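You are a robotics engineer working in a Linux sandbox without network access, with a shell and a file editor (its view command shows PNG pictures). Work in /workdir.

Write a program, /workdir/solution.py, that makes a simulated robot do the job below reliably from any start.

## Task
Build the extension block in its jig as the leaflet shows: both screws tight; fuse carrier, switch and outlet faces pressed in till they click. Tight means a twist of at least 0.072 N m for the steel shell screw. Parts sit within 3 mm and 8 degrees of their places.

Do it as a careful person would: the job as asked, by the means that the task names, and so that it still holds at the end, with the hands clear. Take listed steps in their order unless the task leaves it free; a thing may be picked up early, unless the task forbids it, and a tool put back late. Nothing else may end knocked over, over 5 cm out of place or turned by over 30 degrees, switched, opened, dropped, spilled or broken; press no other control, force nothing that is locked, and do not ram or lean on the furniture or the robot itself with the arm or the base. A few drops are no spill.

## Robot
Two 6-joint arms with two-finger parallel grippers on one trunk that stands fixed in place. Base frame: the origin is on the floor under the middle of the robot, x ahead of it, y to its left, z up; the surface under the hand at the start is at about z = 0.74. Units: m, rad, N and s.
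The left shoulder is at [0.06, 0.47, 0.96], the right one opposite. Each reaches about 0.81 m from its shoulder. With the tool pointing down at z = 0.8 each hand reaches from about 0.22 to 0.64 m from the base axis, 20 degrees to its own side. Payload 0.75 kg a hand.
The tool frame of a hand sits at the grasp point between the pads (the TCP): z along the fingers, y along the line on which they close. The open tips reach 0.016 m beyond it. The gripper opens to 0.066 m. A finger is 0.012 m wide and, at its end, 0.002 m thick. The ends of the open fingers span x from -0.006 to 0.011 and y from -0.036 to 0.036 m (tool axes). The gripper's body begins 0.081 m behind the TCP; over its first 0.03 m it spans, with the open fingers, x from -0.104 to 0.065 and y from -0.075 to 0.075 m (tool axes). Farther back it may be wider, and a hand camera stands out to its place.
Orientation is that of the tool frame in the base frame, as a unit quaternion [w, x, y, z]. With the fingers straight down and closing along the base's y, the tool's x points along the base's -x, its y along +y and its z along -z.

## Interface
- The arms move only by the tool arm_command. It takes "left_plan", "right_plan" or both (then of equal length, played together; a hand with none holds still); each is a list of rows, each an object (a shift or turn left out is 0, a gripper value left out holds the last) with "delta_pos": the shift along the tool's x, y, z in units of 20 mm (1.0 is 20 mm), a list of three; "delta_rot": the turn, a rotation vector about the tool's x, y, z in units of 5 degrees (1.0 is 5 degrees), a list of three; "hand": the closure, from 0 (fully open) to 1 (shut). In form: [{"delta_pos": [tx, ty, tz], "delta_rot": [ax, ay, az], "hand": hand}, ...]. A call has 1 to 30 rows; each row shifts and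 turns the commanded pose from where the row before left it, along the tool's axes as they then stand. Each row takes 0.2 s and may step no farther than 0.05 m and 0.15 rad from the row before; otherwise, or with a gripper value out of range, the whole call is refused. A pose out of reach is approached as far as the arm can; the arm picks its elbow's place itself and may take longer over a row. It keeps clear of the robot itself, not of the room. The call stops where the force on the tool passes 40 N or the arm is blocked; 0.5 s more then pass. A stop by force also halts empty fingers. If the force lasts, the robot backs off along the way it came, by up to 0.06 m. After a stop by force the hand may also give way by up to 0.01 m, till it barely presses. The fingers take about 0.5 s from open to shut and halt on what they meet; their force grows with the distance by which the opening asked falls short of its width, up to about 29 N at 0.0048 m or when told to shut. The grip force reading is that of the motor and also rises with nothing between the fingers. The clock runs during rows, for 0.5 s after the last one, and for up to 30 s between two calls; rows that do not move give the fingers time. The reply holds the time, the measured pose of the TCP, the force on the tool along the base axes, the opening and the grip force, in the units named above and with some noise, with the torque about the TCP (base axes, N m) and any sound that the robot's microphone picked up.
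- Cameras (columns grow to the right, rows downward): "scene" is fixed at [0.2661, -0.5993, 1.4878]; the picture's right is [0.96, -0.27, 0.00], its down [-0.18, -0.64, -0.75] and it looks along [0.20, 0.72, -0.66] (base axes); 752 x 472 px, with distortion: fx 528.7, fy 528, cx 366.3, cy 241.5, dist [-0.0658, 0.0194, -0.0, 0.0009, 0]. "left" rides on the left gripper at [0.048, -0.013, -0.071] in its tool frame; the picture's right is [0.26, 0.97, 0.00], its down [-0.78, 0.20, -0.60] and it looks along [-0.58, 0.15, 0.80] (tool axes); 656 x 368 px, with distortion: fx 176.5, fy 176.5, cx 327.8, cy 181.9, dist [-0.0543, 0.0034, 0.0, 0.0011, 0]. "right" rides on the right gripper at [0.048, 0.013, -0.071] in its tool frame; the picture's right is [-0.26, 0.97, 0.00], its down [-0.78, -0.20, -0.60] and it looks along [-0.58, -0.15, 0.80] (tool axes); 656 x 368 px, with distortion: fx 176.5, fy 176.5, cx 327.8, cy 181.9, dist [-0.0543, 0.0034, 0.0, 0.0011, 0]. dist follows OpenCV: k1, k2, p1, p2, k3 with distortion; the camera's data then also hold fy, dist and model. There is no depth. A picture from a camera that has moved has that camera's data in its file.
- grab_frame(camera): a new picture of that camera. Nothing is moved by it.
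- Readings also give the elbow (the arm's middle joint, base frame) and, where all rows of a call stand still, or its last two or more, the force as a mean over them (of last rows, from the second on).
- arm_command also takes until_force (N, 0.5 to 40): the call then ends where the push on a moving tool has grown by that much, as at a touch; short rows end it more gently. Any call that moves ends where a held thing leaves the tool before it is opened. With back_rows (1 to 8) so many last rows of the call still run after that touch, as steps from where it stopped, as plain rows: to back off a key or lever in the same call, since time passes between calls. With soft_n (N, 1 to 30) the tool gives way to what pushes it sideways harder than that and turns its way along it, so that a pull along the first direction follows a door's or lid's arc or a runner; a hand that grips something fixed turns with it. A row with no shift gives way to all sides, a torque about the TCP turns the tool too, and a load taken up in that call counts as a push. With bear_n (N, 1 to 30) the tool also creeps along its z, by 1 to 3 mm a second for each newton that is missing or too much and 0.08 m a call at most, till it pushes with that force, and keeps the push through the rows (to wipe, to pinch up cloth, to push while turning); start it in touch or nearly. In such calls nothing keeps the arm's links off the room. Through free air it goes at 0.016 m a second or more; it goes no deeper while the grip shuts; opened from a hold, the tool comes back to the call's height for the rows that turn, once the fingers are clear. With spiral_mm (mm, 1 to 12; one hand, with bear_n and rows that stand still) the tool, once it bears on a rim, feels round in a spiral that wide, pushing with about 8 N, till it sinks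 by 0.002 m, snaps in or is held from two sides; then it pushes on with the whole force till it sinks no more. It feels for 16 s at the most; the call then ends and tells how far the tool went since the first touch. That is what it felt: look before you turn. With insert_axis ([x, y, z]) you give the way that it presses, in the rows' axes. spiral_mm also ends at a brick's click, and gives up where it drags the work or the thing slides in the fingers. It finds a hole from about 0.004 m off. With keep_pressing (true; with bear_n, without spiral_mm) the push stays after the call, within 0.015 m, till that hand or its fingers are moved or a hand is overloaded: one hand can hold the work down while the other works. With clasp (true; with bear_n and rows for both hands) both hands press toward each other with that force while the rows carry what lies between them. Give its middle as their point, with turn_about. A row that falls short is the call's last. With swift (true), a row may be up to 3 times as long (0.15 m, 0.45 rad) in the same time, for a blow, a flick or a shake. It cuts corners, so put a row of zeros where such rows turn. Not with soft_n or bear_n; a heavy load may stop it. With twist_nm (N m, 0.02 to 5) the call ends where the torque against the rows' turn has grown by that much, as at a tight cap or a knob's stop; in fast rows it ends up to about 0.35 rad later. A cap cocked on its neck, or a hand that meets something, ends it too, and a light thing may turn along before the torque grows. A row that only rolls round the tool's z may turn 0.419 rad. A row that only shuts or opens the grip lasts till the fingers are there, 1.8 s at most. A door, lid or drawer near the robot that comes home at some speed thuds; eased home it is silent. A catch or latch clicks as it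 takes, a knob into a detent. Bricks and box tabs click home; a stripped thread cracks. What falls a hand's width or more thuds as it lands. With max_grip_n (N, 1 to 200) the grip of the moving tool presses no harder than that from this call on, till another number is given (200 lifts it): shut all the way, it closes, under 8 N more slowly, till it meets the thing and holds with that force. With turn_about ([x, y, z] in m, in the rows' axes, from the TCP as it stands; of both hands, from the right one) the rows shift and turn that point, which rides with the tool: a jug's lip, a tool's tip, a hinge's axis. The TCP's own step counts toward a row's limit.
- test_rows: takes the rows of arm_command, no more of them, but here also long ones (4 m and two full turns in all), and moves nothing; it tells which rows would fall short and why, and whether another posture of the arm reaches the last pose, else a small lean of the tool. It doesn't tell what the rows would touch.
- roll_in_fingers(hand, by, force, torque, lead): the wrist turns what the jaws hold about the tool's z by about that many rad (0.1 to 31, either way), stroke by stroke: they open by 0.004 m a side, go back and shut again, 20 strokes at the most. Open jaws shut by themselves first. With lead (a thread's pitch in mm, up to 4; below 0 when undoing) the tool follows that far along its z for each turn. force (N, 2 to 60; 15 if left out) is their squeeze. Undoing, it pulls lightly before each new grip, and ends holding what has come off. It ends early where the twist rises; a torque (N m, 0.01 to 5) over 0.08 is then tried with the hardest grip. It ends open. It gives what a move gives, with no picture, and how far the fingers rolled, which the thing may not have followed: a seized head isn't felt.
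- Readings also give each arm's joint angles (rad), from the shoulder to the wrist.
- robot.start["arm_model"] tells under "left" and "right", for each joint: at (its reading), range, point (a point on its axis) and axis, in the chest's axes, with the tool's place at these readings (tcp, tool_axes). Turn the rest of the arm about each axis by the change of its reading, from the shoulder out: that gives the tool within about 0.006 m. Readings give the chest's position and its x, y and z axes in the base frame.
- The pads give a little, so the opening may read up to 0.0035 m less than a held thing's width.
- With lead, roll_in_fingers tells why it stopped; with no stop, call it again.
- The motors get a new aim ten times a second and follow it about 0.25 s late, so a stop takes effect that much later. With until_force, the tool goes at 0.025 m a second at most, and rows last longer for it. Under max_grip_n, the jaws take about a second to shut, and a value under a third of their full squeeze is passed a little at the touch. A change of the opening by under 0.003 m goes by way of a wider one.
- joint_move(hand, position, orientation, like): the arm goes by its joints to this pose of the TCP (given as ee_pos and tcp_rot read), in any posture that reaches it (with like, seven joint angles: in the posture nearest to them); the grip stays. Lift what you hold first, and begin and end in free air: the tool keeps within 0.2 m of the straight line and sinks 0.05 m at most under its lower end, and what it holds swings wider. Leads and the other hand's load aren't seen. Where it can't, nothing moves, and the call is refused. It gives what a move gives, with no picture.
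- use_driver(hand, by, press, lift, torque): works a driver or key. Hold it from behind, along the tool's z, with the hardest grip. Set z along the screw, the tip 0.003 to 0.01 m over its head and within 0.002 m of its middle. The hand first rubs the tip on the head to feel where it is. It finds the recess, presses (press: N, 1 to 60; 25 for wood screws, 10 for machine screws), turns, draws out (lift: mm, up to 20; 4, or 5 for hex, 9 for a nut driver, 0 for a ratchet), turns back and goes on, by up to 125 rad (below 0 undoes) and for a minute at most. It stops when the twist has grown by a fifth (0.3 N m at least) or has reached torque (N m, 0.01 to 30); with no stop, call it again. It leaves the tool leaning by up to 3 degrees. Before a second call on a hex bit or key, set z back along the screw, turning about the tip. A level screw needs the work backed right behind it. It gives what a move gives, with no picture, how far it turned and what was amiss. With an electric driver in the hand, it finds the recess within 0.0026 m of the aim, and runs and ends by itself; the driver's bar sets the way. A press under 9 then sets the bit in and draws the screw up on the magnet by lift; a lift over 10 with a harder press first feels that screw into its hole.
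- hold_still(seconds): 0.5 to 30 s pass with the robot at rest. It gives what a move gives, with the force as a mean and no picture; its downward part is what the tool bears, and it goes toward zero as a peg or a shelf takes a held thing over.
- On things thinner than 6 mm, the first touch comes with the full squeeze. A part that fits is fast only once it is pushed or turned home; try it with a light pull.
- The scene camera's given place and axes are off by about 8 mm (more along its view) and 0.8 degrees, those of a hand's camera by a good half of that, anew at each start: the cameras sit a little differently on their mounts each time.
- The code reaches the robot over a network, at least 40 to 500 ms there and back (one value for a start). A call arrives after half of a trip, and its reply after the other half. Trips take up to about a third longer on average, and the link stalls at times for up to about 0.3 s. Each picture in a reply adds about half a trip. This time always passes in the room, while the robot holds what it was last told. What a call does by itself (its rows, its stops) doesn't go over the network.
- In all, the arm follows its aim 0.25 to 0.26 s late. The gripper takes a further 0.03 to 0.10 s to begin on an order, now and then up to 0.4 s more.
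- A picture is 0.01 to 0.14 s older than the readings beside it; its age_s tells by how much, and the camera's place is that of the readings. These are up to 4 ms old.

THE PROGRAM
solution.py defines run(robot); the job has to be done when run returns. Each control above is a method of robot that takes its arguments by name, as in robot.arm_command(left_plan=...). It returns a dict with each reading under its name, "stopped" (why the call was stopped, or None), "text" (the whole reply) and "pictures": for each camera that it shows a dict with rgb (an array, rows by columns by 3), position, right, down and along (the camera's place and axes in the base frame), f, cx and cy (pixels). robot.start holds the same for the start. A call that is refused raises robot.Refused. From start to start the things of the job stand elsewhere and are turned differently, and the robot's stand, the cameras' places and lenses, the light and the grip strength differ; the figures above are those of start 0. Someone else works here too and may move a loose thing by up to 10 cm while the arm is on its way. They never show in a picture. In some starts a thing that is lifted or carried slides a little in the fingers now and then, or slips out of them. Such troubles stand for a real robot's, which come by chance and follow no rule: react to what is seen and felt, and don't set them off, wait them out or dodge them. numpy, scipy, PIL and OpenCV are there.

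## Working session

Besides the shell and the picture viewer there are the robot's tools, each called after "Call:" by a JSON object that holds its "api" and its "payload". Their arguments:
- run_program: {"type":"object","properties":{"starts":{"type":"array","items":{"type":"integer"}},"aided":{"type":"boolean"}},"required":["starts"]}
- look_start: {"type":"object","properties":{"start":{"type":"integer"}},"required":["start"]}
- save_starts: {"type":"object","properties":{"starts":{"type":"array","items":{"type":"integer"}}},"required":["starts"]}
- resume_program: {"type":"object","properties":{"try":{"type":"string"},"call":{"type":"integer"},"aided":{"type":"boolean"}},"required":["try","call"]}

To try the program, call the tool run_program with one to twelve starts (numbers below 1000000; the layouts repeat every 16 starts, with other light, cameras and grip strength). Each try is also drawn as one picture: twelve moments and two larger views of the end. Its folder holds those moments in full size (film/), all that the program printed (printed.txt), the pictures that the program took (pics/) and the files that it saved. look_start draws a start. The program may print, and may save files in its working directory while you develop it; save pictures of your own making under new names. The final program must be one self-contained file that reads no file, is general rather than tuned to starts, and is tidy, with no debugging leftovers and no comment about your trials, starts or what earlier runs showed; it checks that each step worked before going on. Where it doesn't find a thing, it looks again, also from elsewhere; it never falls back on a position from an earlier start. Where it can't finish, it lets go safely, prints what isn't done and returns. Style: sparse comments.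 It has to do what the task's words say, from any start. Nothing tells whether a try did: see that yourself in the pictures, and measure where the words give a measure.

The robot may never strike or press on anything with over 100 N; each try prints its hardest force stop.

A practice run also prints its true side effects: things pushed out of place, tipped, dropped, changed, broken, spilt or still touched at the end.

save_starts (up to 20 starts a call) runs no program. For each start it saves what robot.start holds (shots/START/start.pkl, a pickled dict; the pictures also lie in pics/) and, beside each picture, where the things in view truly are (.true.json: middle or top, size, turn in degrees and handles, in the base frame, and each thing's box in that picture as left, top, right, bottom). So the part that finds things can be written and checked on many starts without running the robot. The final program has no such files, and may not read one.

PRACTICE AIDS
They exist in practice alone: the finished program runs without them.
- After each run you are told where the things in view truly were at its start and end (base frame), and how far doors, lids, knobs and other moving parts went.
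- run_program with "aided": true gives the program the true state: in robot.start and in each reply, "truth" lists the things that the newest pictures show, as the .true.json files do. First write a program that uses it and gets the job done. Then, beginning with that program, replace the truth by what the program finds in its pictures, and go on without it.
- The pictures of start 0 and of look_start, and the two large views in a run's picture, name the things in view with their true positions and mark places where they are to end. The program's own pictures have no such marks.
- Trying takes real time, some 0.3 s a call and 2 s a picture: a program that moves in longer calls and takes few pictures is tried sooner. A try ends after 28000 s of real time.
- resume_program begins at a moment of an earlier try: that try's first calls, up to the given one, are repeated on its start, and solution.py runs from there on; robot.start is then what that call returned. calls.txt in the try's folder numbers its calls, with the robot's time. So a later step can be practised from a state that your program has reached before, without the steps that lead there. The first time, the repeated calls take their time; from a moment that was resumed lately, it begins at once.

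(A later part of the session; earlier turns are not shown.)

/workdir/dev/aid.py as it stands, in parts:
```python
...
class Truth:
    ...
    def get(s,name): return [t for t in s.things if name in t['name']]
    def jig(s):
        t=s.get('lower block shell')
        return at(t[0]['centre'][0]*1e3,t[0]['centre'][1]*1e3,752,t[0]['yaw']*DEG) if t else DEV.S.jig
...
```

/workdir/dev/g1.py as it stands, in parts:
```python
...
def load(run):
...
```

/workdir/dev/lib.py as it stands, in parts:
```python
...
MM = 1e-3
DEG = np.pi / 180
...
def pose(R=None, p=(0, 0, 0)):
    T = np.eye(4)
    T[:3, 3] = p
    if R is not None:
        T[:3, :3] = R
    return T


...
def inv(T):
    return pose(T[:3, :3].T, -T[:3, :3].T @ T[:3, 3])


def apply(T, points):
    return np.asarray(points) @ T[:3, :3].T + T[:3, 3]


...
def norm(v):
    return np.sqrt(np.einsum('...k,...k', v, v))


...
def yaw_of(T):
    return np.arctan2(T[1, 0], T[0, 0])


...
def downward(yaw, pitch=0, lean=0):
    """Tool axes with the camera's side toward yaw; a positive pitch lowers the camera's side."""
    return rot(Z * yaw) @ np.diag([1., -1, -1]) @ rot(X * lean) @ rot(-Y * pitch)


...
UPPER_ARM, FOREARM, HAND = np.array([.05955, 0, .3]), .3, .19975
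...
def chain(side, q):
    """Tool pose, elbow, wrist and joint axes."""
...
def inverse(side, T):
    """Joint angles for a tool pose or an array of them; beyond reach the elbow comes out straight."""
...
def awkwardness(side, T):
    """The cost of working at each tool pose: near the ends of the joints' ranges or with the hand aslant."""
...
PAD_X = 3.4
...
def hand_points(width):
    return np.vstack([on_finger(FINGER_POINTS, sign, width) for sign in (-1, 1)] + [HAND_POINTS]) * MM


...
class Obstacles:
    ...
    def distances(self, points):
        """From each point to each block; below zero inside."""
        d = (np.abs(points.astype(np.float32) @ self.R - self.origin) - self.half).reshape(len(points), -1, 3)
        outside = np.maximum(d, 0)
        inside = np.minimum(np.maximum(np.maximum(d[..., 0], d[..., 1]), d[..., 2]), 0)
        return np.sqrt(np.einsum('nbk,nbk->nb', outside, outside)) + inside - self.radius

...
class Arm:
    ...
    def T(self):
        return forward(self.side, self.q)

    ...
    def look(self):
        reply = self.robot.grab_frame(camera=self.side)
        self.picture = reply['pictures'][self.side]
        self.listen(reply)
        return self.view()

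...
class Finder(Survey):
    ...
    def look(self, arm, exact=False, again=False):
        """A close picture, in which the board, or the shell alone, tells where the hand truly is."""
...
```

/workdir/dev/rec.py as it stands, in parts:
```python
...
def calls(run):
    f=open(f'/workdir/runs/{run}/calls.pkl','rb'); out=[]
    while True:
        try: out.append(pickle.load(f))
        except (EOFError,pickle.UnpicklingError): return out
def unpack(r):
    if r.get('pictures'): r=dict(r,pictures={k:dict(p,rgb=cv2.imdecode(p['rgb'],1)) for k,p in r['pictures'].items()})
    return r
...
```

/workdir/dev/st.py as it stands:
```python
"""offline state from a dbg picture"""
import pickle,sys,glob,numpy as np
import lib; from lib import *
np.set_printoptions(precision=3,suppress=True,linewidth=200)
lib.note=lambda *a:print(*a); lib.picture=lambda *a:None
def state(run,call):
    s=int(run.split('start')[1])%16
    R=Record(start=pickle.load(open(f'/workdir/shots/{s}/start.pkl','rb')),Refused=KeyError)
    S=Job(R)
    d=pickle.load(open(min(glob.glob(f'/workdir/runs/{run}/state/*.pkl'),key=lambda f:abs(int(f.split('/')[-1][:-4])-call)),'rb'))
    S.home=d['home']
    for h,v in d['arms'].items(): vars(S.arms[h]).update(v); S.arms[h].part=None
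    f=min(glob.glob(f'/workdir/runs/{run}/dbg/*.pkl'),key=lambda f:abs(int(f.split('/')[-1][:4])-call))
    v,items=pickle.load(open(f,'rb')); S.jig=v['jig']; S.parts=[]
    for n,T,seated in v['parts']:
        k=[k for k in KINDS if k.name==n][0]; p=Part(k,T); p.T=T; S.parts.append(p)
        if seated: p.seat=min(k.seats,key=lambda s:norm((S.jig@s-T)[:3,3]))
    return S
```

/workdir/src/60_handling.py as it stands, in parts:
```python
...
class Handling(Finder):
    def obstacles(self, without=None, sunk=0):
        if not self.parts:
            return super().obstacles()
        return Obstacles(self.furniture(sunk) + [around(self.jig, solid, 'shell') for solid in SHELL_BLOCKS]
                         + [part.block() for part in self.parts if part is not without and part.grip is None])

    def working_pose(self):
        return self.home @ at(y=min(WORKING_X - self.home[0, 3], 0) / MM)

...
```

```bash
cd /workdir/dev; cat > t1.py <<'E'
from st import *
S=state('021_start22',290); arm=S.arms['right']; goal=S.working_pose(); print(S.jig[:3,3],yaw_of(S.jig)/DEG,HAND)
ob=Obstacles([b for b in S.obstacles(sunk=3).blocks if b.name!='fixture'])
def links(T):
    q=inverse('right',T); _,elbow,wrist,_=chain('right',q)
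    L=np.vstack([np.linspace(elbow, wrist, 60), np.linspace(wrist, wrist + .06 * T[:3, 2], 4)])
    return round((ob.distances(L).min()-.033)*1e3)
for point,w in ((187,-33),28),((115.5,0),28),((172,-100),22),((152,-100),22):
  for yaw in (0,np.pi)+((np.pi/2,-np.pi/2) if point[0]==187 else ()):
    out=[]
    for pitch in range(-30,31,5):
        R=downward(yaw,pitch*DEG); G=pose(R,(np.r_[point,1+4.6*abs(np.sin(pitch*DEG))]-R@[PAD_X,0,16])*MM)
        d=ob.distances(apply(S.jig@G,hand_points((w+7)*MM)))[:,[i for i,b in enumerate(ob.blocks) if b.name not in('board','bench','part')]].min()
        out.append(f"{pitch}:{awkwardness('right',np.array([S.jig,goal])@G).sum():.1f}/{links(S.jig@G)}/{d*1e3:.0f}")
    print(point,round(yaw,1),' '.join(out))
for run in '021_start24','021_start28','021_start31','021_start17','021_start29':
    S=state(run,150); print(S.home[:3,3],yaw_of(S.home)/DEG)
E
python3 t1.py 2>&1 | cut -c1-250; sed -n 38,52p ../src/60_handling.py; grep -A12 "handle right" ../runs/021_start23/log.txt | grep slide | head -24| cut -c1-200
```

```text
[0.554 0.052 0.753] -89.25478417577916 0.19975
(187, -33) 0 -30:inf/17/31 -25:inf/7/41 -20:inf/-2/39 -15:inf/-11/36 -10:inf/-5/31 -5:0.4/-3/23 0:0.0/-2/13 5:0.0/0/5 10:0.1/3/0 15:0.3/7/1 20:0.7/14/1 25:1.1/23/2 30:1.5/21/0
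(187, -33) 3.1 -30:1.5/18/1 -25:1.2/26/1 -20:0.8/17/2 -15:0.3/10/1 -10:0.1/4/-1 -5:0.0/1/1 0:0.0/-2/7 5:0.3/-2/16 10:1.2/-4/26 15:inf/-8/31 20:inf/-5/36 25:inf/4/38 30:inf/13/29
(187, -33) 1.6 -30:1.8/0/-2 -25:1.2/0/2 -20:0.8/-4/5 -15:0.3/-5/6 -10:0.1/-4/7 -5:0.0/-2/7 0:0.1/-2/9 5:0.5/-4/14 10:inf/-12/14 15:inf/-21/14 20:inf/-16/16 25:inf/-10/22 30:inf/-4/31
(187, -33) -1.6 -30:inf/-2/21 -25:inf/-8/31 -20:inf/-14/42 -15:inf/-19/37 -10:inf/-21/30 -5:0.7/-6/22 0:0.0/-2/16 5:0.0/-2/14 10:0.1/-3/15 15:0.3/-5/8 20:0.7/-5/6 25:1.1/0/3 30:1.7/0/1
(115.5, 0) 0 -30:inf/36/-1 -25:inf/29/-1 -20:inf/21/-1 -15:inf/12/-1 -10:inf/4/-1 -5:inf/-5/-1 0:inf/-15/-1 5:inf/-23/-1 10:inf/-31/-1 15:inf/-35/0 20:inf/-18/1 25:1.4/-9/1 30:1.4/-2/1
(115.5, 0) 3.1 -30:1.4/1/1 -25:1.2/-6/1 -20:inf/-14/1 -15:inf/-34/1 -10:inf/-33/-0 -5:inf/-27/-1 0:inf/-18/-1 5:inf/-9/-1 10:inf/0/-1 15:inf/9/-1 20:inf/18/-1 25:inf/26/-1 30:inf/33/-1
(172, -100) 0 -30:inf/61/42 -25:inf/56/37 -20:0.7/51/28 -15:0.3/44/21 -10:0.1/36/11 -5:0.0/25/2 0:0.0/13/-7 5:0.0/0/-7 10:0.3/-15/-5 15:0.7/-31/-15 20:1.2/-43/-11 25:1.6/-43/-9 30:2.0/-38/-15
(172, -100) 3.1 -30:2.0/-33/-13 -25:1.7/-42/-14 -20:1.3/-43/-7 -15:0.8/-37/-13 -10:0.3/-21/-12 -5:0.0/-5/-8 0:0.0/8/-16 5:0.1/21/-15 10:0.3/32/-14 15:0.6/41/-15 20:0.9/49/-15 25:1.7/54/-2 30:inf/59/11
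(152, -100) 0 -30:inf/71/38 -25:inf/63/40 -20:inf/59/42 -15:0.6/53/40 -10:0.1/46/31 -5:0.0/37/22 0:0.0/26/12 5:0.0/14/4 10:0.1/0/1 15:0.6/-16/-4 20:1.2/-32/-12 25:1.6/-41/-14 30:2.0/-43/-15
(152, -100) 3.1 -30:2.0/-42/-12 -25:1.7/-43/-14 -20:1.2/-37/-7 -15:0.7/-22/-14 -10:0.2/-6/-14 -5:0.0/9/-11 0:0.0/22/-11 5:0.2/34/-15 10:0.4/44/-16 15:0.7/51/-7 20:1.7/57/5 25:inf/61/18 30:inf/68/31
[0.55  0.043 0.752] -90.10626270888459
[0.547 0.045 0.753] -90.13977159747765
[0.548 0.047 0.753] -89.9230057375835
[0.554 0.048 0.753] -89.6168393747086
[0.549 0.049 0.752] -89.42308702435949
                clearances = near.distances(apply(T, hand_points(opening))).min(1)
                above = near.distances(apply(shifted(T, .015 * Z), hand_points(opening))).min()
                room, body = min(shut, clearances.min(), above), clearances[-len(HAND_POINTS):].min()
                cost = .4 * k + (max(.005 - room, 0) / .0025) ** 2 + (max(.015 - body, 0) / .008) ** 2
                best = min(best, (cost if room > .001 else np.inf, opening))
        return best

    def askew_grips(self, part):
        """Grips that are turned about the vertical from the part's sides; span is the part's width as they meet it."""
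        grips, up = [], part.T[2, :3]
        for grip, skew in itertools.product(part.kind.grips, np.array([-36, -24, -12, 12, 24, 36]) * DEG):
            if abs(up @ grip.T[:3, 1]) < .15 and up @ grip.T[:3, 2] < -.5:
                T = nudged(grip.T, np.r_[0, 0, 0, up * skew], part.kind.middle)
                span = max(np.ptp(part.kind.shape.corners @ T[:3, 1]).round(3), grip.width)
                grips += [Record(T=T, width=grip.width, span=span, cost=grip.cost + 2 * abs(skew))] * int(span < OPEN - .008)
[166 404s c40]  slide [-3.5 -0.9  0. ] [-2.8 -0.7  0. ] [[-5.5, -0.1, -2.5], [-5.4, -0.1, -2.5]] [[21.1, -5.8, -2.7], [20.5, 8.6, -2.4]] [None, None]
[168 407s c40]  slide [-1.5 -1.1  0.1] [-2.3 -0.4  0. ] [[-5.8, -0.3, -2.5], [-5.8, -0.1, -2.5]] [[18.8, -5.1, -2.8], [19.2, 8.0, -2.4]] [None, None]
[170 410s c40]  slide [-1.4 -0.4  0. ] [-2.9 -0.1 -0.4] [[-6.0, -0.3, -2.5], [-6.2, -0.1, -2.5]] [[17.6, -4.3, -3.0], [19.0, 7.5, -0.6]] [None, None]
[172 413s c40]  slide [-2.3  0.3  0.1] [-3.   0.2 -0.1] [[-6.3, -0.3, -2.5], [-6.7, -0.1, -2.5]] [[17.4, -4.4, -2.7], [20.2, 7.9, 0.8]] [None, None]
[174 416s c40]  slide [-1.8  0.4  0.1] [-2.1  0.8 -0.1] [[-6.6, -0.2, -2.5], [-7.0, -0.0, -2.5]] [[17.7, -4.2, -2.4], [18.3, 7.7, 0.2]] [None, None]
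[176 419s c40]  slide [-0.2  0.4  0.2] [-2.   0.2 -0.4] [[-6.6, -0.1, -2.5], [-7.3, 0.0, -2.5]] [[17.0, -3.5, -2.5], [19.1, 5.9, -0.7]] [None, None]
[178 422s c40]  slide [-1.5  0.6  0.3] [-1.8  0.4 -0.5] [[-6.8, -0.1, -2.5], [-7.6, 0.1, -2.6]] [[16.4, -3.5, -1.1], [18.6, 5.7, 0.1]] [None, None]
[180 425s c40]  slide [-0.6  0.5  0.3] [-2.3 -0.2 -0.3] [[-6.9, 0.0, -2.5], [-7.9, 0.1, -2.5]] [[16.8, -2.9, -2.5], [18.3, 5.8, 0.4]] [None, None]
[182 428s c40]  slide [-1.5  0.1  0.4] [-2.4 -0.2 -0.4] [[-7.1, 0.0, -2.5], [-8.3, 0.0, -2.5]] [[16.5, -3.5, -2.2], [17.4, 5.5, -0.1]] [None, None]
[184 431s c40]  slide [-1.6  0.1  0.5] [-0.4 -0.5 -0.3] [[-7.4, 0.0, -2.5], [-8.3, -0.0, -2.5]] [[15.5, -3.7, -2.1], [18.9, 5.1, -0.9]] [None, None]
[186 434s c40]  slide [-0.3  0.2  0.5] [-0.2 -0.4 -0.4] [[-7.4, 0.1, -2.5], [-8.4, -0.1, -2.5]] [[15.0, -2.8, 0.0], [17.7, 5.9, -0.5]] [None, None]
[188 437s c40]  slide [-0.8  0.2  0.4] [-0.1 -0.7 -0.6] [[-7.5, 0.1, -2.5], [-8.4, -0.2, -2.7]] [[16.6, -3.5, 0.0], [17.5, 5.5, -0.2]] [None, None]
[919 1942s c56]  slide [7.4 0.3 1.2] [5.4 0.2 0.4] [[6.1, -0.0, -2.5], [5.8, -0.1, -2.5]] [[-22.1, 8.6, 10.9], [-16.3, -6.5, 7.6]] [None, None]
[921 1945s c56]  slide [5.6 0.8 1. ] [ 4.7 -0.1  0.5] [[7.0, 0.1, -2.5], [6.5, -0.1, -2.5]] [[-19.6, 6.6, 8.3], [-17.2, -7.0, 7.8]] [None, None]
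[923 1948s c56]  slide [3.4 0.4 1.1] [ 6.5 -0.1  0.7] [[7.5, 0.1, -2.5], [7.5, -0.1, -2.5]] [[-18.3, 4.7, 6.5], [-19.5, -8.3, 9.0]] [None, None]
[925 1951s c56]  slide [0.9 0.3 0.9] [3.9 0.  0.9] [[7.6, 0.2, -2.5], [8.1, -0.1, -2.5]] [[-15.8, 3.1, 3.6], [-18.5, -5.3, 7.0]] [None, None]
[927 1954s c56]  slide [0.1 0.3 0.8] [3.6 0.3 0.8] [[7.6, 0.2, -2.5], [8.6, -0.0, -2.5]] [[-16.3, 2.9, 3.4], [-19.1, -5.5, 7.2]] [None, None]
[929 1957s c56]  slide [1.5 0.2 1.1] [2.1 0.4 0.8] [[7.8, 0.3, -2.5], [8.9, 0.0, -2.5]] [[-18.1, 4.0, 6.4], [-19.5, -6.9, 6.4]] [None, None]
[931 1960s c56]  slide [0.9 0.2 1. ] [1.1 0.9 0.7] [[8.0, 0.3, -2.5], [9.1, 0.2, -2.5]] [[-18.0, 4.7, 4.7], [-20.4, -6.0, 6.9]] [None, None]
[933 1963s c56]  slide [-0.1  0.2  1. ] [0.1 1.3 0.7] [[8.0, 0.3, -2.5], [9.1, 0.4, -2.5]] [[-18.3, 5.0, 6.1], [-18.9, -6.6, 5.4]] [None, None]
[935 1966s c56]  slide [0.7 0.3 0.8] [1.2 1.3 0.9] [[8.1, 0.4, -2.5], [9.3, 0.5, -2.5]] [[-19.1, 4.2, 6.3], [-19.2, -6.9, 6.2]] [None, None]
[937 1969s c56]  slide [-0.   0.   0.9] [0.5 1.3 0.4] [[8.1, 0.4, -2.5], [9.4, 0.7, -2.5]] [[-16.9, 3.1, 3.3], [-18.5, -4.7, 5.1]] [None, None]
[939 1972s c56]  slide [1.2 0.1 0.7] [2.2 1.2 0.4] [[8.3, 0.4, -2.5], [9.7, 0.9, -2.5]] [[-19.5, 4.4, 5.9], [-20.6, -7.0, 6.1]] [None, None]
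[941 1975s c57]  slide [ 0.6 -0.2  0.7] [-0.   1.5  0.3] [[8.3, 0.4, -2.5], [9.7, 1.1, -2.5]] [[-19.1, 4.4, 5.1], [-19.5, -7.4, 4.9]] [None, None]
```

View /workdir/runs/021_start23/film.png

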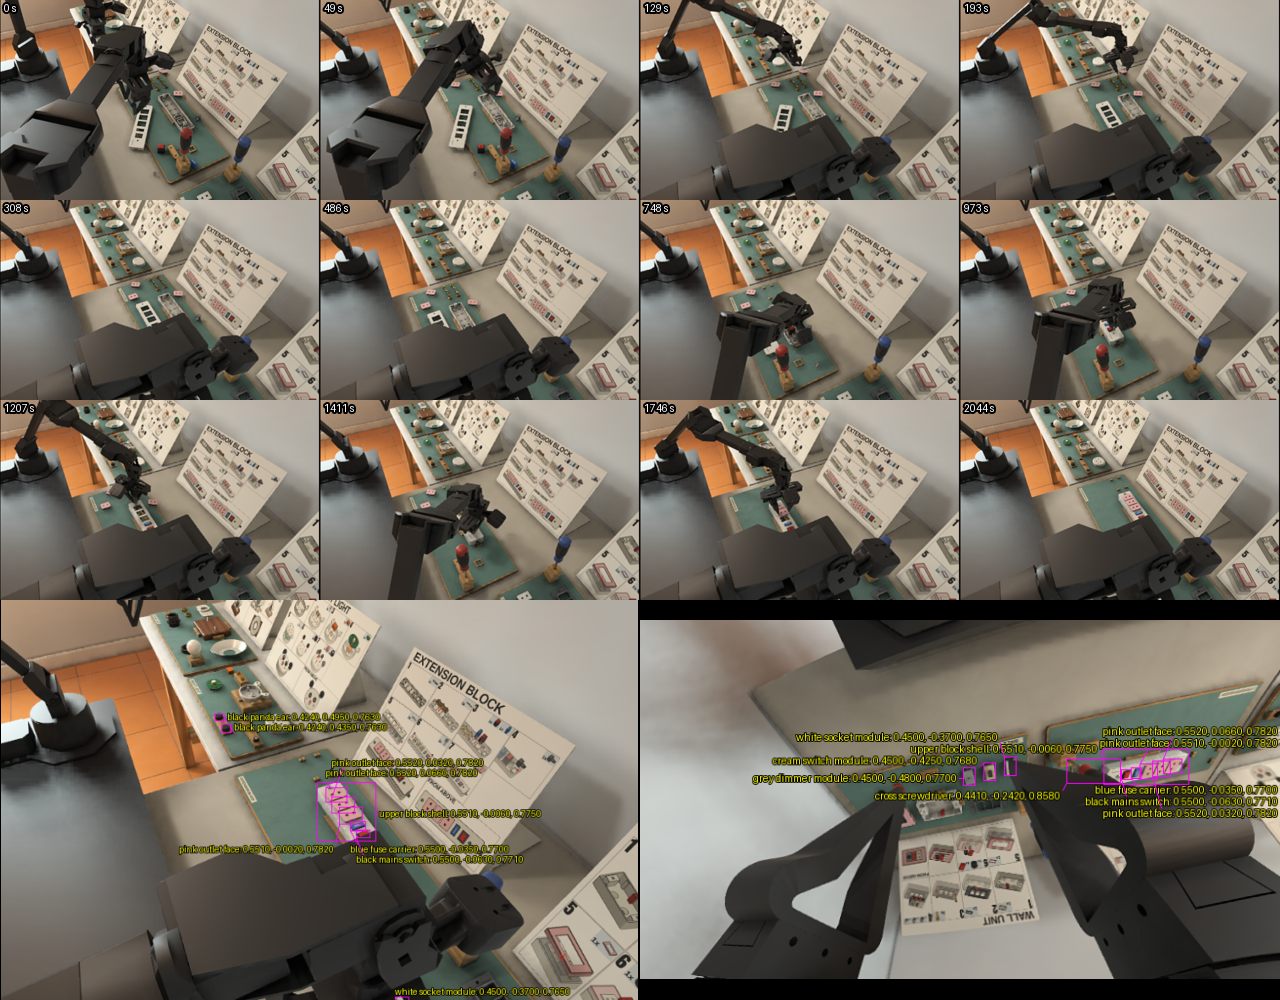

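```bash
cd /workdir/dev; cat > t2.py <<'E'
from st import *
import cv2
from rec import calls
run='021_start23'; C=calls(run)
best=[]
for f in glob.glob(f'/workdir/runs/{run}/dbg/*look.pkl'):
    v,_=pickle.load(open(f,'rb')); p=apply(v['jig'],np.array([.172,-.1,.006])); c=apply(inv(v['T']),p)
    if c[2]>0 and abs(c[0]/c[2])<1 and -.9<c[1]/c[2]<0: best.append((norm(c),v['call'],v['side'],c))
best.sort(key=lambda b:b[0]); ims=[]
for d,call,side,c in best[:6]:
    r=C[call-1]; r=[x for x in (r if isinstance(r,(tuple,list)) else r.values()) if isinstance(x,dict) and 'pictures' in x][0]
    im=r['pictures'][side]['rgb']; u,v=int(328+176*c[0]/c[2]),int(182+176*c[1]/c[2])
    im=np.pad(im,((60,60),(80,80),(0,0)))[v:v+120,u:u+160]; ims.append(cv2.resize(im,None,fx=2.6,fy=2.6,interpolation=cv2.INTER_CUBIC))
cv2.imwrite('/workdir/v/a.png',np.vstack([np.hstack(ims[:3]),np.hstack(ims[3:6])])[...,::-1])
E
python3 t2.py; cat rec.py
```

```text
"""dev: records every call of a run; replays it offline"""
import pickle,os,time,copy,glob,cv2
class Rec:
    def __init__(s,robot):
        s.r=robot; s.start=robot.start; s.Refused=robot.Refused; s.n=0; s.f=open('calls.pkl','wb'); s.put('start',{},robot.start); s.t=time.process_time()
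    def put(s,name,kw,r):
        r=dict(r)
        if r.get('pictures'): r['pictures']={k:dict(p,rgb=cv2.imencode('.png',p['rgb'])[1]) for k,p in r['pictures'].items()}
        pickle.dump((name,kw,r),s.f); s.f.flush()
    def __getattr__(s,name):
        def call(**kw):
            r=getattr(s.r,name)(**kw); s.n+=1; s.put(name,kw,r); return r
        return call
    def __reduce__(s): return (str,('robot',))
def calls(run):
    f=open(f'/workdir/runs/{run}/calls.pkl','rb'); out=[]
    while True:
        try: out.append(pickle.load(f))
        except (EOFError,pickle.UnpicklingError): return out
def unpack(r):
    if r.get('pictures'): r=dict(r,pictures={k:dict(p,rgb=cv2.imdecode(p['rgb'],1)) for k,p in r['pictures'].items()})
    return r
class End(BaseException): pass
class Replay:
    Refused=KeyError
    def __init__(s,run,stop=10**9): s.L=calls(run); s.start=unpack(s.L[0][2]); s.n=0; s.stop=stop
    def __getattr__(s,name):
        if name.startswith('__'): raise AttributeError(name)
        def call(**kw):
            s.n+=1
            if s.n>=min(len(s.L),s.stop): raise End('end')
            if s.L[s.n][0]!=name or set(kw)!=set(s.L[s.n][1]): raise End(f'diverged at {s.n}: {name} vs {s.L[s.n][0]}')
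            return unpack(s.L[s.n][2])
        return call
    def __reduce__(s): return (str,('robot',))Traceback (most recent call last):
  File "/workdir/dev/t2.py", line 12, in <module>
    im=r['pictures'][side]['rgb']; u,v=int(328+176*c[0]/c[2]),int(182+176*c[1]/c[2])
       ~~~~~~~~~~~~~^^^^^^
KeyError: 'right'
```

View /workdir/v/a.png

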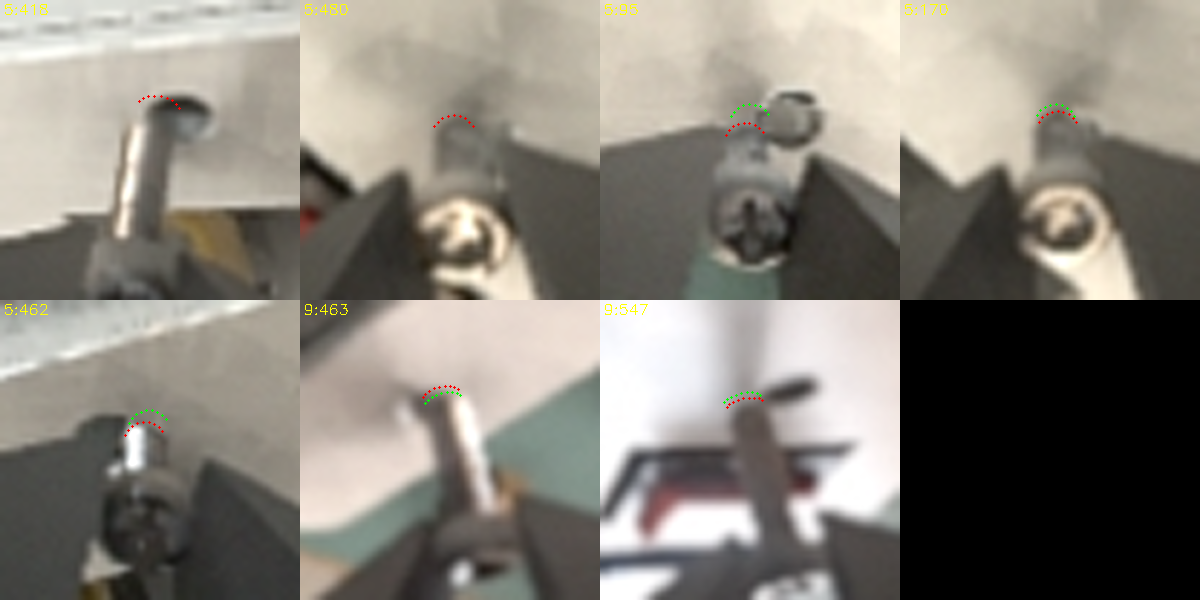

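```bash
cd /workdir/dev; cat > t2.py <<'E'
from st import *
import cv2
from rec import calls,unpack
best=[]
for run in '021_start23','021_start22':
  C=calls(run)
  for f in glob.glob(f'/workdir/runs/{run}/dbg/*look.pkl'):
    v,_=pickle.load(open(f,'rb')); p=apply(v['jig'],np.array([.172,-.08,.006])); c=apply(inv(v['T']),p)
    if c[2]>0 and abs(c[0]/c[2])<1 and -.9<c[1]/c[2]<0: best.append((norm(c),C[v['call']][2],v['side'],c))
best.sort(key=lambda b:b[0]); ims=[]
for d,r,side,c in best[:6]:
    im=unpack(r)['pictures'][side]['rgb']; u,v=int(328+176*c[0]/c[2]),int(182+176*c[1]/c[2])
    im=np.pad(im,((60,60),(80,80),(0,0)))[v:v+120,u:u+160]; ims.append(cv2.resize(im,None,fx=2.5,fy=2.5,interpolation=cv2.INTER_CUBIC))
cv2.imwrite('/workdir/v/a.png',np.vstack([np.hstack(ims[:3]),np.hstack(ims[3:6])])[...,::-1])
E
python3 t2.py
```

```text
(no output)
```

View /workdir/v/a.png

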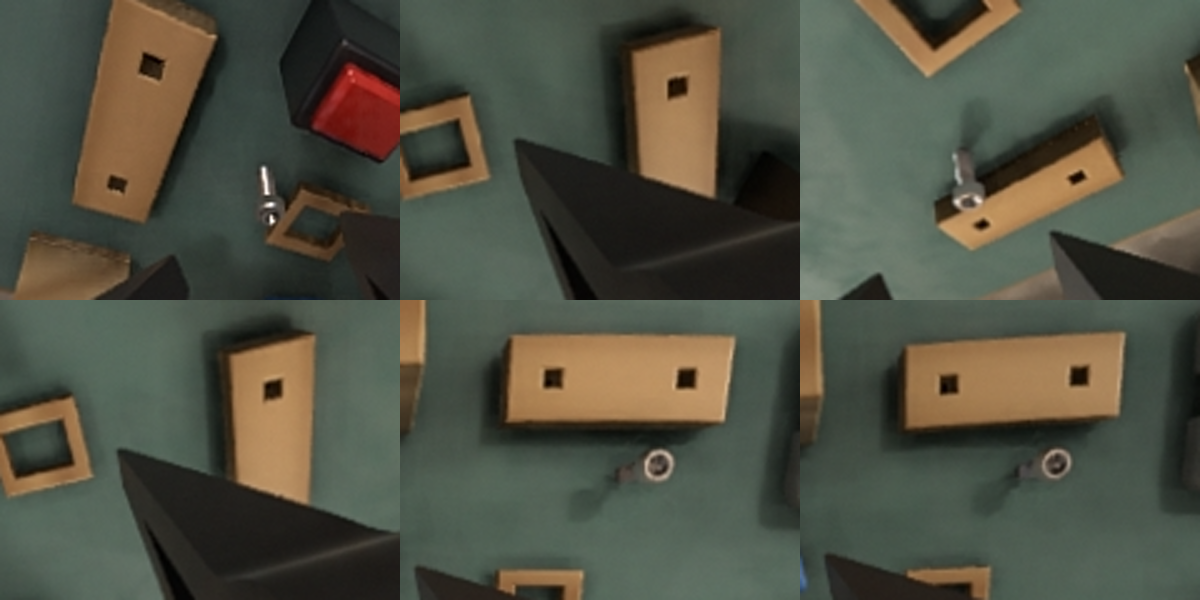

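```bash
cd /workdir/dev; cat > t3.py <<'E'
from rec import calls
import numpy as np
for s in 17,20,23,24,28,29,31:
    C=calls(f'021_start{s}'); last=None; out=[]
    for n,(name,kw,r) in enumerate(C):
        T=r.get('truth') or []
        b=[t for t in T if 'extension block work' in t['name']]
        for t in T:
            if 'screwdriver' in t['name'] and b and abs(t['centre'][1]-b[0]['centre'][1]+.237)<.03:
                v=(*np.round(np.subtract(t['centre'],b[0]['centre'])[:2]*1e3+[61,237]).astype(int).tolist(),t['yaw'],t['tilt'])
                if last is None or max(abs(np.subtract(v,last))/[1,1,2,1])>1.6: out.append((n,v)); last=v
    print(s,out)
E
python3 t3.py; cd ../runs; grep -h ">> " 021_start*/log.txt | grep -v -E "snap|pop" | cut -c1-260 | awk '{k=$5" "$6" "$7" "$8" "$9; if(c[k]++<2) print}'
```

```text
17 [(3, (0, 0, 92.0, 88)), (199, (0, 0, 99.0, 88)), (200, (3, -1, 104.0, 88)), (201, (4, -1, 119.0, 88)), (203, (1, -1, 88.0, 88)), (204, (2, -1, 78.0, 88)), (205, (0, -1, 77.0, 88)), (206, (2, -1, 74.0, 88)), (207, (0, 0, 70.0, 88)), (209, (0, 0, 65.0, 88)), (210, (1, 0, 59.0, 88)), (211, (-1, 0, 56.0, 89)), (212, (1, 0, 53.0, 89)), (214, (1, 0, 49.0, 89)), (217, (-1, 0, 46.0, 89)), (1084, (-4, 1, 47.0, 89)), (1115, (-2, 1, 47.0, 89)), (1116, (-4, 1, 46.0, 89)), (1117, (-2, 1, 47.0, 89))]
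20 [(0, (0, 0, 92.0, 88)), (75, (1, 0, 99.0, 88)), (127, (3, 0, 104.0, 88)), (128, (3, 0, 110.0, 88)), (129, (6, -1, 117.0, 88)), (130, (3, 0, 100.0, 88)), (131, (5, -1, 118.0, 88)), (135, (5, 0, 123.0, 88)), (137, (5, 0, 128.0, 89)), (138, (4, 0, 122.0, 89)), (139, (6, 0, 131.0, 89)), (140, (3, 0, 81.0, 89)), (141, (3, 0, 64.0, 89)), (142, (1, 0, 62.0, 89)), (144, (1, 0, 57.0, 89)), (146, (1, 0, 53.0, 89)), (148, (0, 0, 46.0, 89)), (149, (2, 0, 46.0, 89)), (150, (0, 0, 46.0, 89)), (980, (-3, 1, 45.0, 89)), (982, (-5, 1, 46.0, 89)), (983, (-3, 1, 45.0, 89)), (994, (-5, 1, 45.0, 89)), (995, (-3, 0, 54.0, 89)), (996, (-5, 1, 52.0, 89)), (997, (-3, 1, 67.0, 89)), (999, (-2, 1, 76.0, 89)), (1000, (-4, 2, 88.0, 89)), (1037, (-4, 2, 96.0, 89)), (1038, (-5, 2, 101.0, 89)), (1039, (-3, 2, 114.0, 89)), (1040, (-6, 2, 88.0, 89)), (1041, (-4, 2, 88.0, 89)), (1042, (-5, 2, 97.0, 89)), (1044, (-6, 2, 86.0, 89)), (1045, (-4, 1, 111.0, 89)), (1046, (-5, 2, 107.0, 89)), (1047, (-3, 2, 98.0, 89)), (1057, (-3, 2, 94.0, 89))]
23 [(0, (0, 0, 92.0, 88)), (165, (2, -1, 93.0, 88)), (166, (3, 0, 118.0, 88)), (167, (5, -1, 116.0, 88)), (168, (3, -1, 113.0, 88)), (169, (5, -1, 115.0, 88)), (172, (4, 0, 111.0, 88)), (173, (6, 0, 118.0, 88)), (174, (3, 0, 118.0, 88)), (175, (5, 0, 121.0, 89)), (176, (3, 0, 89.0, 89)), (177, (2, 0, 61.0, 89)), (178, (0, 0, 60.0, 89)), (179, (2, 0, 58.0, 89)), (180, (0, 0, 57.0, 89)), (181, (2, 0, 55.0, 89)), (184, (-1, 0, 51.0, 89)), (185, (1, 0, 48.0, 89)), (919, (-2, 0, 46.0, 89)), (920, (-4, 1, 45.0, 89)), (948, (-6, 2, 45.0, 89)), (949, (-4, 1, 45.0, 89))]
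24 [(0, (0, 0, 92.0, 88)), (195, (2, 0, 86.0, 88)), (196, (0, 0, 77.0, 88)), (197, (2, -1, 74.0, 88)), (198, (0, -1, 58.0, 88)), (199, (2, -1, 42.0, 89)), (202, (0, 0, 43.0, 89)), (227, (0, 0, 47.0, 89)), (229, (-2, 0, 46.0, 89)), (983, (-4, 1, 46.0, 89))]
28 [(2, (0, 0, 92.0, 88)), (271, (-1, 0, 57.0, 88)), (325, (-1, 0, 53.0, 88)), (328, (1, 0, 50.0, 88)), (331, (-1, 0, 46.0, 88)), (334, (1, 0, 42.0, 89)), (343, (-1, 0, 42.0, 89)), (344, (1, -1, 43.0, 89)), (345, (0, 1, 42.0, 89)), (355, (-2, 0, 43.0, 89)), (1117, (-2, 0, 48.0, 89)), (1120, (-4, 1, 46.0, 89)), (1144, (-6, 2, 43.0, 89)), (1145, (-4, 1, 44.0, 89)), (1146, (-6, 1, 43.0, 89)), (1147, (-4, 1, 44.0, 89))]
29 [(0, (0, 0, 92.0, 88)), (187, (-1, 0, 77.0, 88)), (188, (1, -1, 77.0, 88)), (191, (1, -1, 71.0, 88)), (194, (2, -1, 66.0, 88)), (196, (3, -1, 60.0, 88)), (197, (1, -1, 56.0, 88)), (198, (3, -1, 54.0, 88)), (199, (0, 0, 50.0, 89)), (201, (0, 0, 45.0, 89)), (202, (2, 0, 44.0, 89)), (217, (0, 0, 45.0, 89)), (952, (-4, 1, 45.0, 89)), (953, (-2, 1, 45.0, 89)), (954, (-4, 1, 45.0, 89)), (963, (-2, 0, 45.0, 89)), (966, (-4, 1, 45.0, 89)), (969, (-2, 0, 45.0, 89)), (978, (-5, 2, 45.0, 89))]
31 [(0, (0, 0, 92.0, 88)), (233, (-1, 0, 85.0, 88)), (234, (2, -1, 82.0, 88)), (236, (3, -1, 74.0, 88)), (237, (1, -1, 72.0, 88)), (239, (1, -1, 67.0, 88)), (241, (1, 0, 63.0, 88)), (242, (3, 0, 60.0, 88)), (243, (1, 0, 56.0, 88)), (244, (3, 0, 52.0, 89)), (245, (1, 0, 45.0, 89)), (269, (-1, 0, 45.0, 89)), (980, (-3, 1, 45.0, 89)), (990, (-3, 1, 49.0, 89)), (1000, (-4, 1, 54.0, 89)), (1001, (-3, 1, 63.0, 89)), (1002, (-4, 1, 67.0, 89)), (1003, (-3, 1, 73.0, 89)), (1004, (-4, 1, 89.0, 89)), (1005, (-3, 1, 99.0, 89)), (1006, (-4, 2, 107.0, 89)), (1007, (0, 2, 151.0, 89)), (1008, (-1, 2, 155.0, 89))]
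[702 1316s c84]    >> arm_command stopped in row 16 (right hand): the held thing left the tool; the commanded pose is now the measured one stopped in row 16 (right hand): the held thing left the tool; the commanded pose is now the measured one
[1000 1795s c52]    >> arm_command stopped in row 3 (right hand): the held thing left the tool; the commanded pose is now the measured one stopped in row 3 (right hand): the held thing left the tool; the commanded pose is now the measured one
[97 245s c39]    >> arm_command stopped in row 28 (left hand): the held thing left the tool; the commanded pose is now the measured one stopped in row 28 (left hand): the held thing left the tool; the commanded pose is now the measured one
```

```bash
cd /workdir/runs; for s in 20 31; do grep -B9 -A14 "heard: pop" 021_start$s/log.txt | grep -v lower | cut -c1-170; echo; done; grep -B6 -A2 "heard: pop" 021_start24/log.txt 021_start28/log.txt 021_start23/log.txt -h | cut -c1-170
```

```text
[868 1624s c50]    peck [-0.1, 0.5, -4.0, 0.1] -> [-1.0, -0.4, -0.8, -0.1] miss [-0.1, 2.0, -2.4, 0.1] -833.63 true z -1 c [0, 1, -1] t 0
[869 1626s c50]    peck [0.8, 0.2, -4.0, 0.0] -> [-0.5, 0.3, -0.3, 0.1] miss [-1.0, 2.1, -2.4, 0.1] -832.51 true z -1 c [0, 1, -1] t 0
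[870 1629s c50]    peck [0.8, 0.2, -4.0, -0.0] -> [3.2, 0.8, 0.2, -0.0] miss [0.6, 2.5, -2.4, 0.1] -832.47 true z 0 c [4, 2, 0] t 1
[871 1632s c50]    peck [0.8, 0.2, -4.0, -0.1] -> [2.5, -0.1, 0.1, -0.1] miss [1.8, 2.3, -2.4, 0.1] -835.32 true z -1 c [3, 1, 0] t 1
[872 1634s c50]    peck [0.8, 0.2, -4.0, -0.0] -> [1.2, 0.3, 0.0, -0.1] miss [2.1, 2.5, -2.4, 0.1] -836.32 true z 0 c [2, 2, 0] t 0
[873 1637s c50]    peck [0.3, 0.4, -4.0, 0.0] -> [-0.5, 0.3, -0.3, -0.2] miss [1.6, 2.3, -2.4, -0.1] -835.77 true z -1 c [-1, 2, -1] t 1
[874 1640s c50]    >> arm_command  heard: snap
[874 1640s c50]    peck [0.6, 0.1, -4.0, 0.1] -> [-2.0, -1.1, -5.1, 0.2] miss [-0.3, 1.5, -2.4, 0.0] -834.29 true z -6 c [-2, 0, -6] t 0
[874 1640s c50] IN outlet face [-2.0, -1.1, -5.1, 0.2] true z -6 c [-2, 0, -6] t 0
[875 1640s c50]    >> arm_command  heard: pop
[881 1647s c50]    look 0.77 240 [-1.3  0.1 -1.1 -3.4 -4.6  7.7]
[886 1653s c50]    >> arm_command  heard: snap
[886 1653s c50]   top 4 [-0.3  0.6  1.5] true [-4. -0. 30.] yaw 180 tilt 0 z [24, 36] True
[887 1655s c50] SEATED outlet face true [-4. -0. 30.] yaw 180 tilt 0 z [24, 36] True
[887 1655s c50] CHECKPOINT outlet face
[891 1657s c50]    look 0.78 243 [-1.4  0.  -1.3 -2.5 -3.9  6.8]
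[896 1664s c50]   top 4 [-0.9  1.2  1. ] true [-4. -0. 30.] yaw 180 tilt 0 z [24, 36] False
[897 1664s c50]   top 7 [-0.8  1.1  1. ] true [-4. -0. 30.] yaw 180 tilt 0 z [24, 36] False

[464 890s c49]   at [ 0.6  0.2  0.2 -4.3  0.4 -1.7]
[465 892s c49]   width 55.0 [ 0.6  0.3 -0.2 -4.3  0.4 -1.7]
[470 898s c49]    look 0.78 194 [ 0.1  0.1  0.8 -2.5  0.5  4.9]
[470 898s c49]   held upper shell 1.25 [ 0.9 -0.3  0.3  0.1 -0.3 -0.1] err [-0.  1. -0.] tilt 0/0 yaw -90/-89.0
[470 898s c49] CHECKPOINT carried
[472 903s c49]    peck [2.2, 2.4, 11.0, 0.0] -> [1.8, 2.1, 8.5, -0.0] miss [-0.3, -0.2, -1.0, -0.0] -884.28 true z 6 c [4, 2, 8] t 1
[473 906s c49]    peck [2.2, 2.4, 9.0, 0.0] -> [2.5, 1.9, 8.1, -0.0] miss [-0.1, -0.6, -1.3, -0.1] -883.78 true z 6 c [5, 2, 8] t 1
[474 908s c49]    peck [2.2, 2.4, 2.0, 0.0] -> [3.0, 1.9, 3.9, -0.1] miss [0.4, -0.9, -1.3, -0.1] -884.36 true z 1 c [5, 2, 4] t 1
[477 911s c49]    felt [-0.2 -0.2 -0.2]
[478 912s c49]    >> arm_command  heard: pop
[478 912s c49]    landed [2.4, 3.5, 2.7, 0.1] true z -1 c [4, 4, 3] t 2
[479 912s c49]    look 0.77 223 [ 0.6 -0.  -0.7 -1.8  7.3 -1.3]
[479 912s c49]   held upper shell 1.05 [ 0.2 -0.4  1.9 -0.1 -0.2 -0.3] err [-0.  1. -3.] tilt 0/2 yaw -90/-90.0
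[479 912s c49]   seats [ 0.1 -0. ] at [2.3, 3.6, 0.1, 0.3] true z -1 c [4, 4, 3] t 2
[480 916s c49]    peck [0.5, 0.4, -4.0, -0.0] -> [0.0, 2.0, -1.0, 0.6] miss [0.1, 0.2, -1.3, 0.3] -878.62 true z 0 c [2, 2, 1] t 1
[481 919s c50]    peck [0.5, 0.4, -4.0, 0.0] -> [-0.8, 0.5, -4.5, -0.0] miss [-0.9, 0.3, -1.3, 0.3] -878.69 true z -5 c [1, 1, -2] t 2
[481 919s c50] IN upper shell [-0.8, 0.5, -4.5, -0.0] true z -5 c [1, 1, -2] t 2
[482 920s c50]    press 2 [-1.2, 0.2, -7.4, -0.1] true z -5 c [0, 0, -5] t 0 False
[483 921s c50]    press 4 [-1.0, 0.5, -7.6, 0.0] true z -5 c [0, 1, -5] t 0 False
[487 926s c50]    look 0.8 234 [-1.3 -0.   0.1 11.8 -7.1  5.8]
[487 926s c50] DONE upper shell true [ 0.  1. 23.] yaw 0 tilt 0 z [16, 30] 1.33 0.78 0.62 [ 0.  -0.  -0.1 -1.1 -3.8 -0.4]
[487 926s c50] SEATED upper shell true [ 0.  1. 23.] yaw 0 tilt 0 z [16, 30] True
[487 926s c50] CHECKPOINT upper shell
[491 931s c50]    look 0.81 277 [-0.5  0.5  0.6 -4.7 -2.7  6.1]
--
[828 1684s c55]    look 0.69 276 [ 0.1 -0.2  0.  -0.1 -0.9  3.3]
[828 1684s c55]   held outlet face 1.4 [-0.6 -0.2 -0.5  0.1  1.4  0. ] err [-1. -1. -0.] tilt 1/0 yaw -90/90.0
[828 1684s c55]   seats [ 0.  -0.1] at [3.0, 4.8, 0.1, 0.1] true z 0 c [2, 5, 0] t 0
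[829 1688s c55]    peck [0.3, 0.3, -4.0, -0.0] -> [1.1, 2.0, -0.2, -0.1] miss [-0.3, 0.8, -1.4, -0.0] -778.78 true z -1 c [0, 2, 0] t 1
[830 1690s c55]    peck [0.3, 0.3, -4.0, 0.0] -> [-0.0, 0.3, -4.4, 0.0] miss [-0.5, 0.8, -1.4, -0.0] -779.22 true z -5 c [-1, 0, -5] t 1
[830 1690s c55] IN outlet face [-0.0, 0.3, -4.4, 0.0] true z -5 c [-1, 0, -5] t 1
[831 1692s c55]    press 3 [-0.1, 0.8, -5.8, 0.0] true z -6 c [-1, 1, -6] t 1 False
[832 1693s c55]    >> arm_command  heard: snap
[832 1693s c55]    press 6 [-0.1, 1.2, -5.7, -0.1] true z -6 c [-1, 1, -6] t 1 True
[833 1694s c55]    >> arm_command  heard: pop
[839 1702s c55]    look 0.77 266 [-0.7  0.   0.5  1.1  0.1  7.9]
[844 1709s c55]    >> arm_command  heard: snap
[844 1709s c55]   top 4 [-1.5  1.6  0.8] true [-72.   1.  30.] yaw 180 tilt 0 z [24, 36] True
[845 1711s c55] SEATED outlet face true [-72.   1.  30.] yaw 180 tilt 0 z [24, 36] True
[845 1711s c55] CHECKPOINT outlet face
[849 1715s c55]    look 0.78 263 [-0.7  0.4  0.3  1.3  0.9  7.7]
[854 1722s c55]   top 4 [-1.4  0.8  0.5] true [-72.   1.  30.] yaw 180 tilt 0 z [24, 36] False
[855 1723s c55]   top 7 [-1.4  0.8  0.5] true [-72.   1.  30.] yaw 180 tilt 0 z [24, 36] False

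[628 1260s c56]    regrip [ 0.4 -0.9  0.4]
[631 1270s c56]   turn False w 7.8 tq 0.1 0.07 33.4 [0.8 0.5 0.6] true [-100.   -1.   25.] yaw 41 tilt 0 z [15, 35]
[634 1279s c56]    regrip [ 0.3 -1.1  1.1]
[635 1281s c56]    regrip [-1.1  0.6 -1.2]
[636 1283s c56]    regrip [ 0.6 -0.2 -1. ]
[637 1285s c56]    regrip [-0.2  0.4 -0.8]
[639 1293s c56]    >> arm_command  heard: pop
[640 1295s c56]   turn False w 8.0 tq 0.13 0.1 32.6 [0.4 0.9 0.2] true [-100.   -1.   24.] yaw 196 tilt 0 z [14, 34]
[643 1304s c56]    regrip [ 0.  -0.   1.6]
--
[668 1365s c121]   held upper shell 0.86 [-0.4  0.8  0.  -0.1  0.2 -0. ] err [-0.  1. -0.] tilt 0/1 yaw -89/-89.0
[668 1365s c121] CHECKPOINT carried
[669 1368s c121]    peck [2.2, 2.4, 11.0, 0.0] -> [0.8, 1.7, 7.4, 0.1] miss [-1.0, -0.5, -1.5, 0.1] -882.27 true z 5 c [2, 1, 7] t 1
[670 1371s c121]    peck [2.2, 2.4, 9.0, 0.0] -> [3.0, 0.7, 8.0, -0.2] miss [-0.4, -1.8, -1.9, -0.1] -883.01 true z 7 c [4, 0, 8] t 1
[671 1373s c121]    peck [2.2, 2.4, 2.0, 0.0] -> [2.5, 3.0, 2.3, 0.3] miss [-0.2, -1.4, -1.9, 0.1] -883.36 true z -1 c [3, 2, 3] t 2
[674 1376s c121]    felt [-0.1 -0.  -0. ]
[675 1378s c121]    >> arm_command  heard: pop
[675 1378s c121]    landed [3.3, 3.7, 2.4, 0.3] true z -1 c [4, 3, 3] t 2
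[676 1378s c121]    look 0.66 213 [-0.1 -0.2 -0.   0.5  0.3 -0.2]
--
[811 1773s c54]    peck [-0.0, -0.4, -4.0, -0.0] -> [-1.6, -0.9, 0.4, -0.1] miss [-0.7, -0.2, -2.8, -0.2] -896.83 true z -1 c [-3, -1, 0] t 1
[812 1776s c54]    peck [0.0, -0.4, -4.0, 0.3] -> [-0.7, -0.8, 0.5, 0.2] miss [-1.2, -0.6, -2.8, -0.3] -896.47 true z -1 c [-2, 0, 0] t 1
[813 1779s c54]    peck [0.1, -0.3, -4.0, 0.1] -> [2.5, 0.3, -3.9, 0.3] miss [0.5, -0.1, -2.8, -0.2] -897.13 true z -5 c [1, 0, -5] t 0
[813 1779s c54] IN outlet face [2.5, 0.3, -3.9, 0.3] true z -5 c [1, 0, -5] t 0
[814 1781s c54]    >> arm_command  heard: snap
[814 1781s c54]    press 3 [2.9, -0.5, -5.0, 0.2] true z -6 c [1, 0, -6] t 0 True
[815 1782s c54]    >> arm_command  heard: pop
[821 1790s c54]    look 0.78 148 [ 0.   0.3  0.8 -5.5  3.4  3.1]
[823 1792s c54]    lower [-0.7 -1.   2.2]
```

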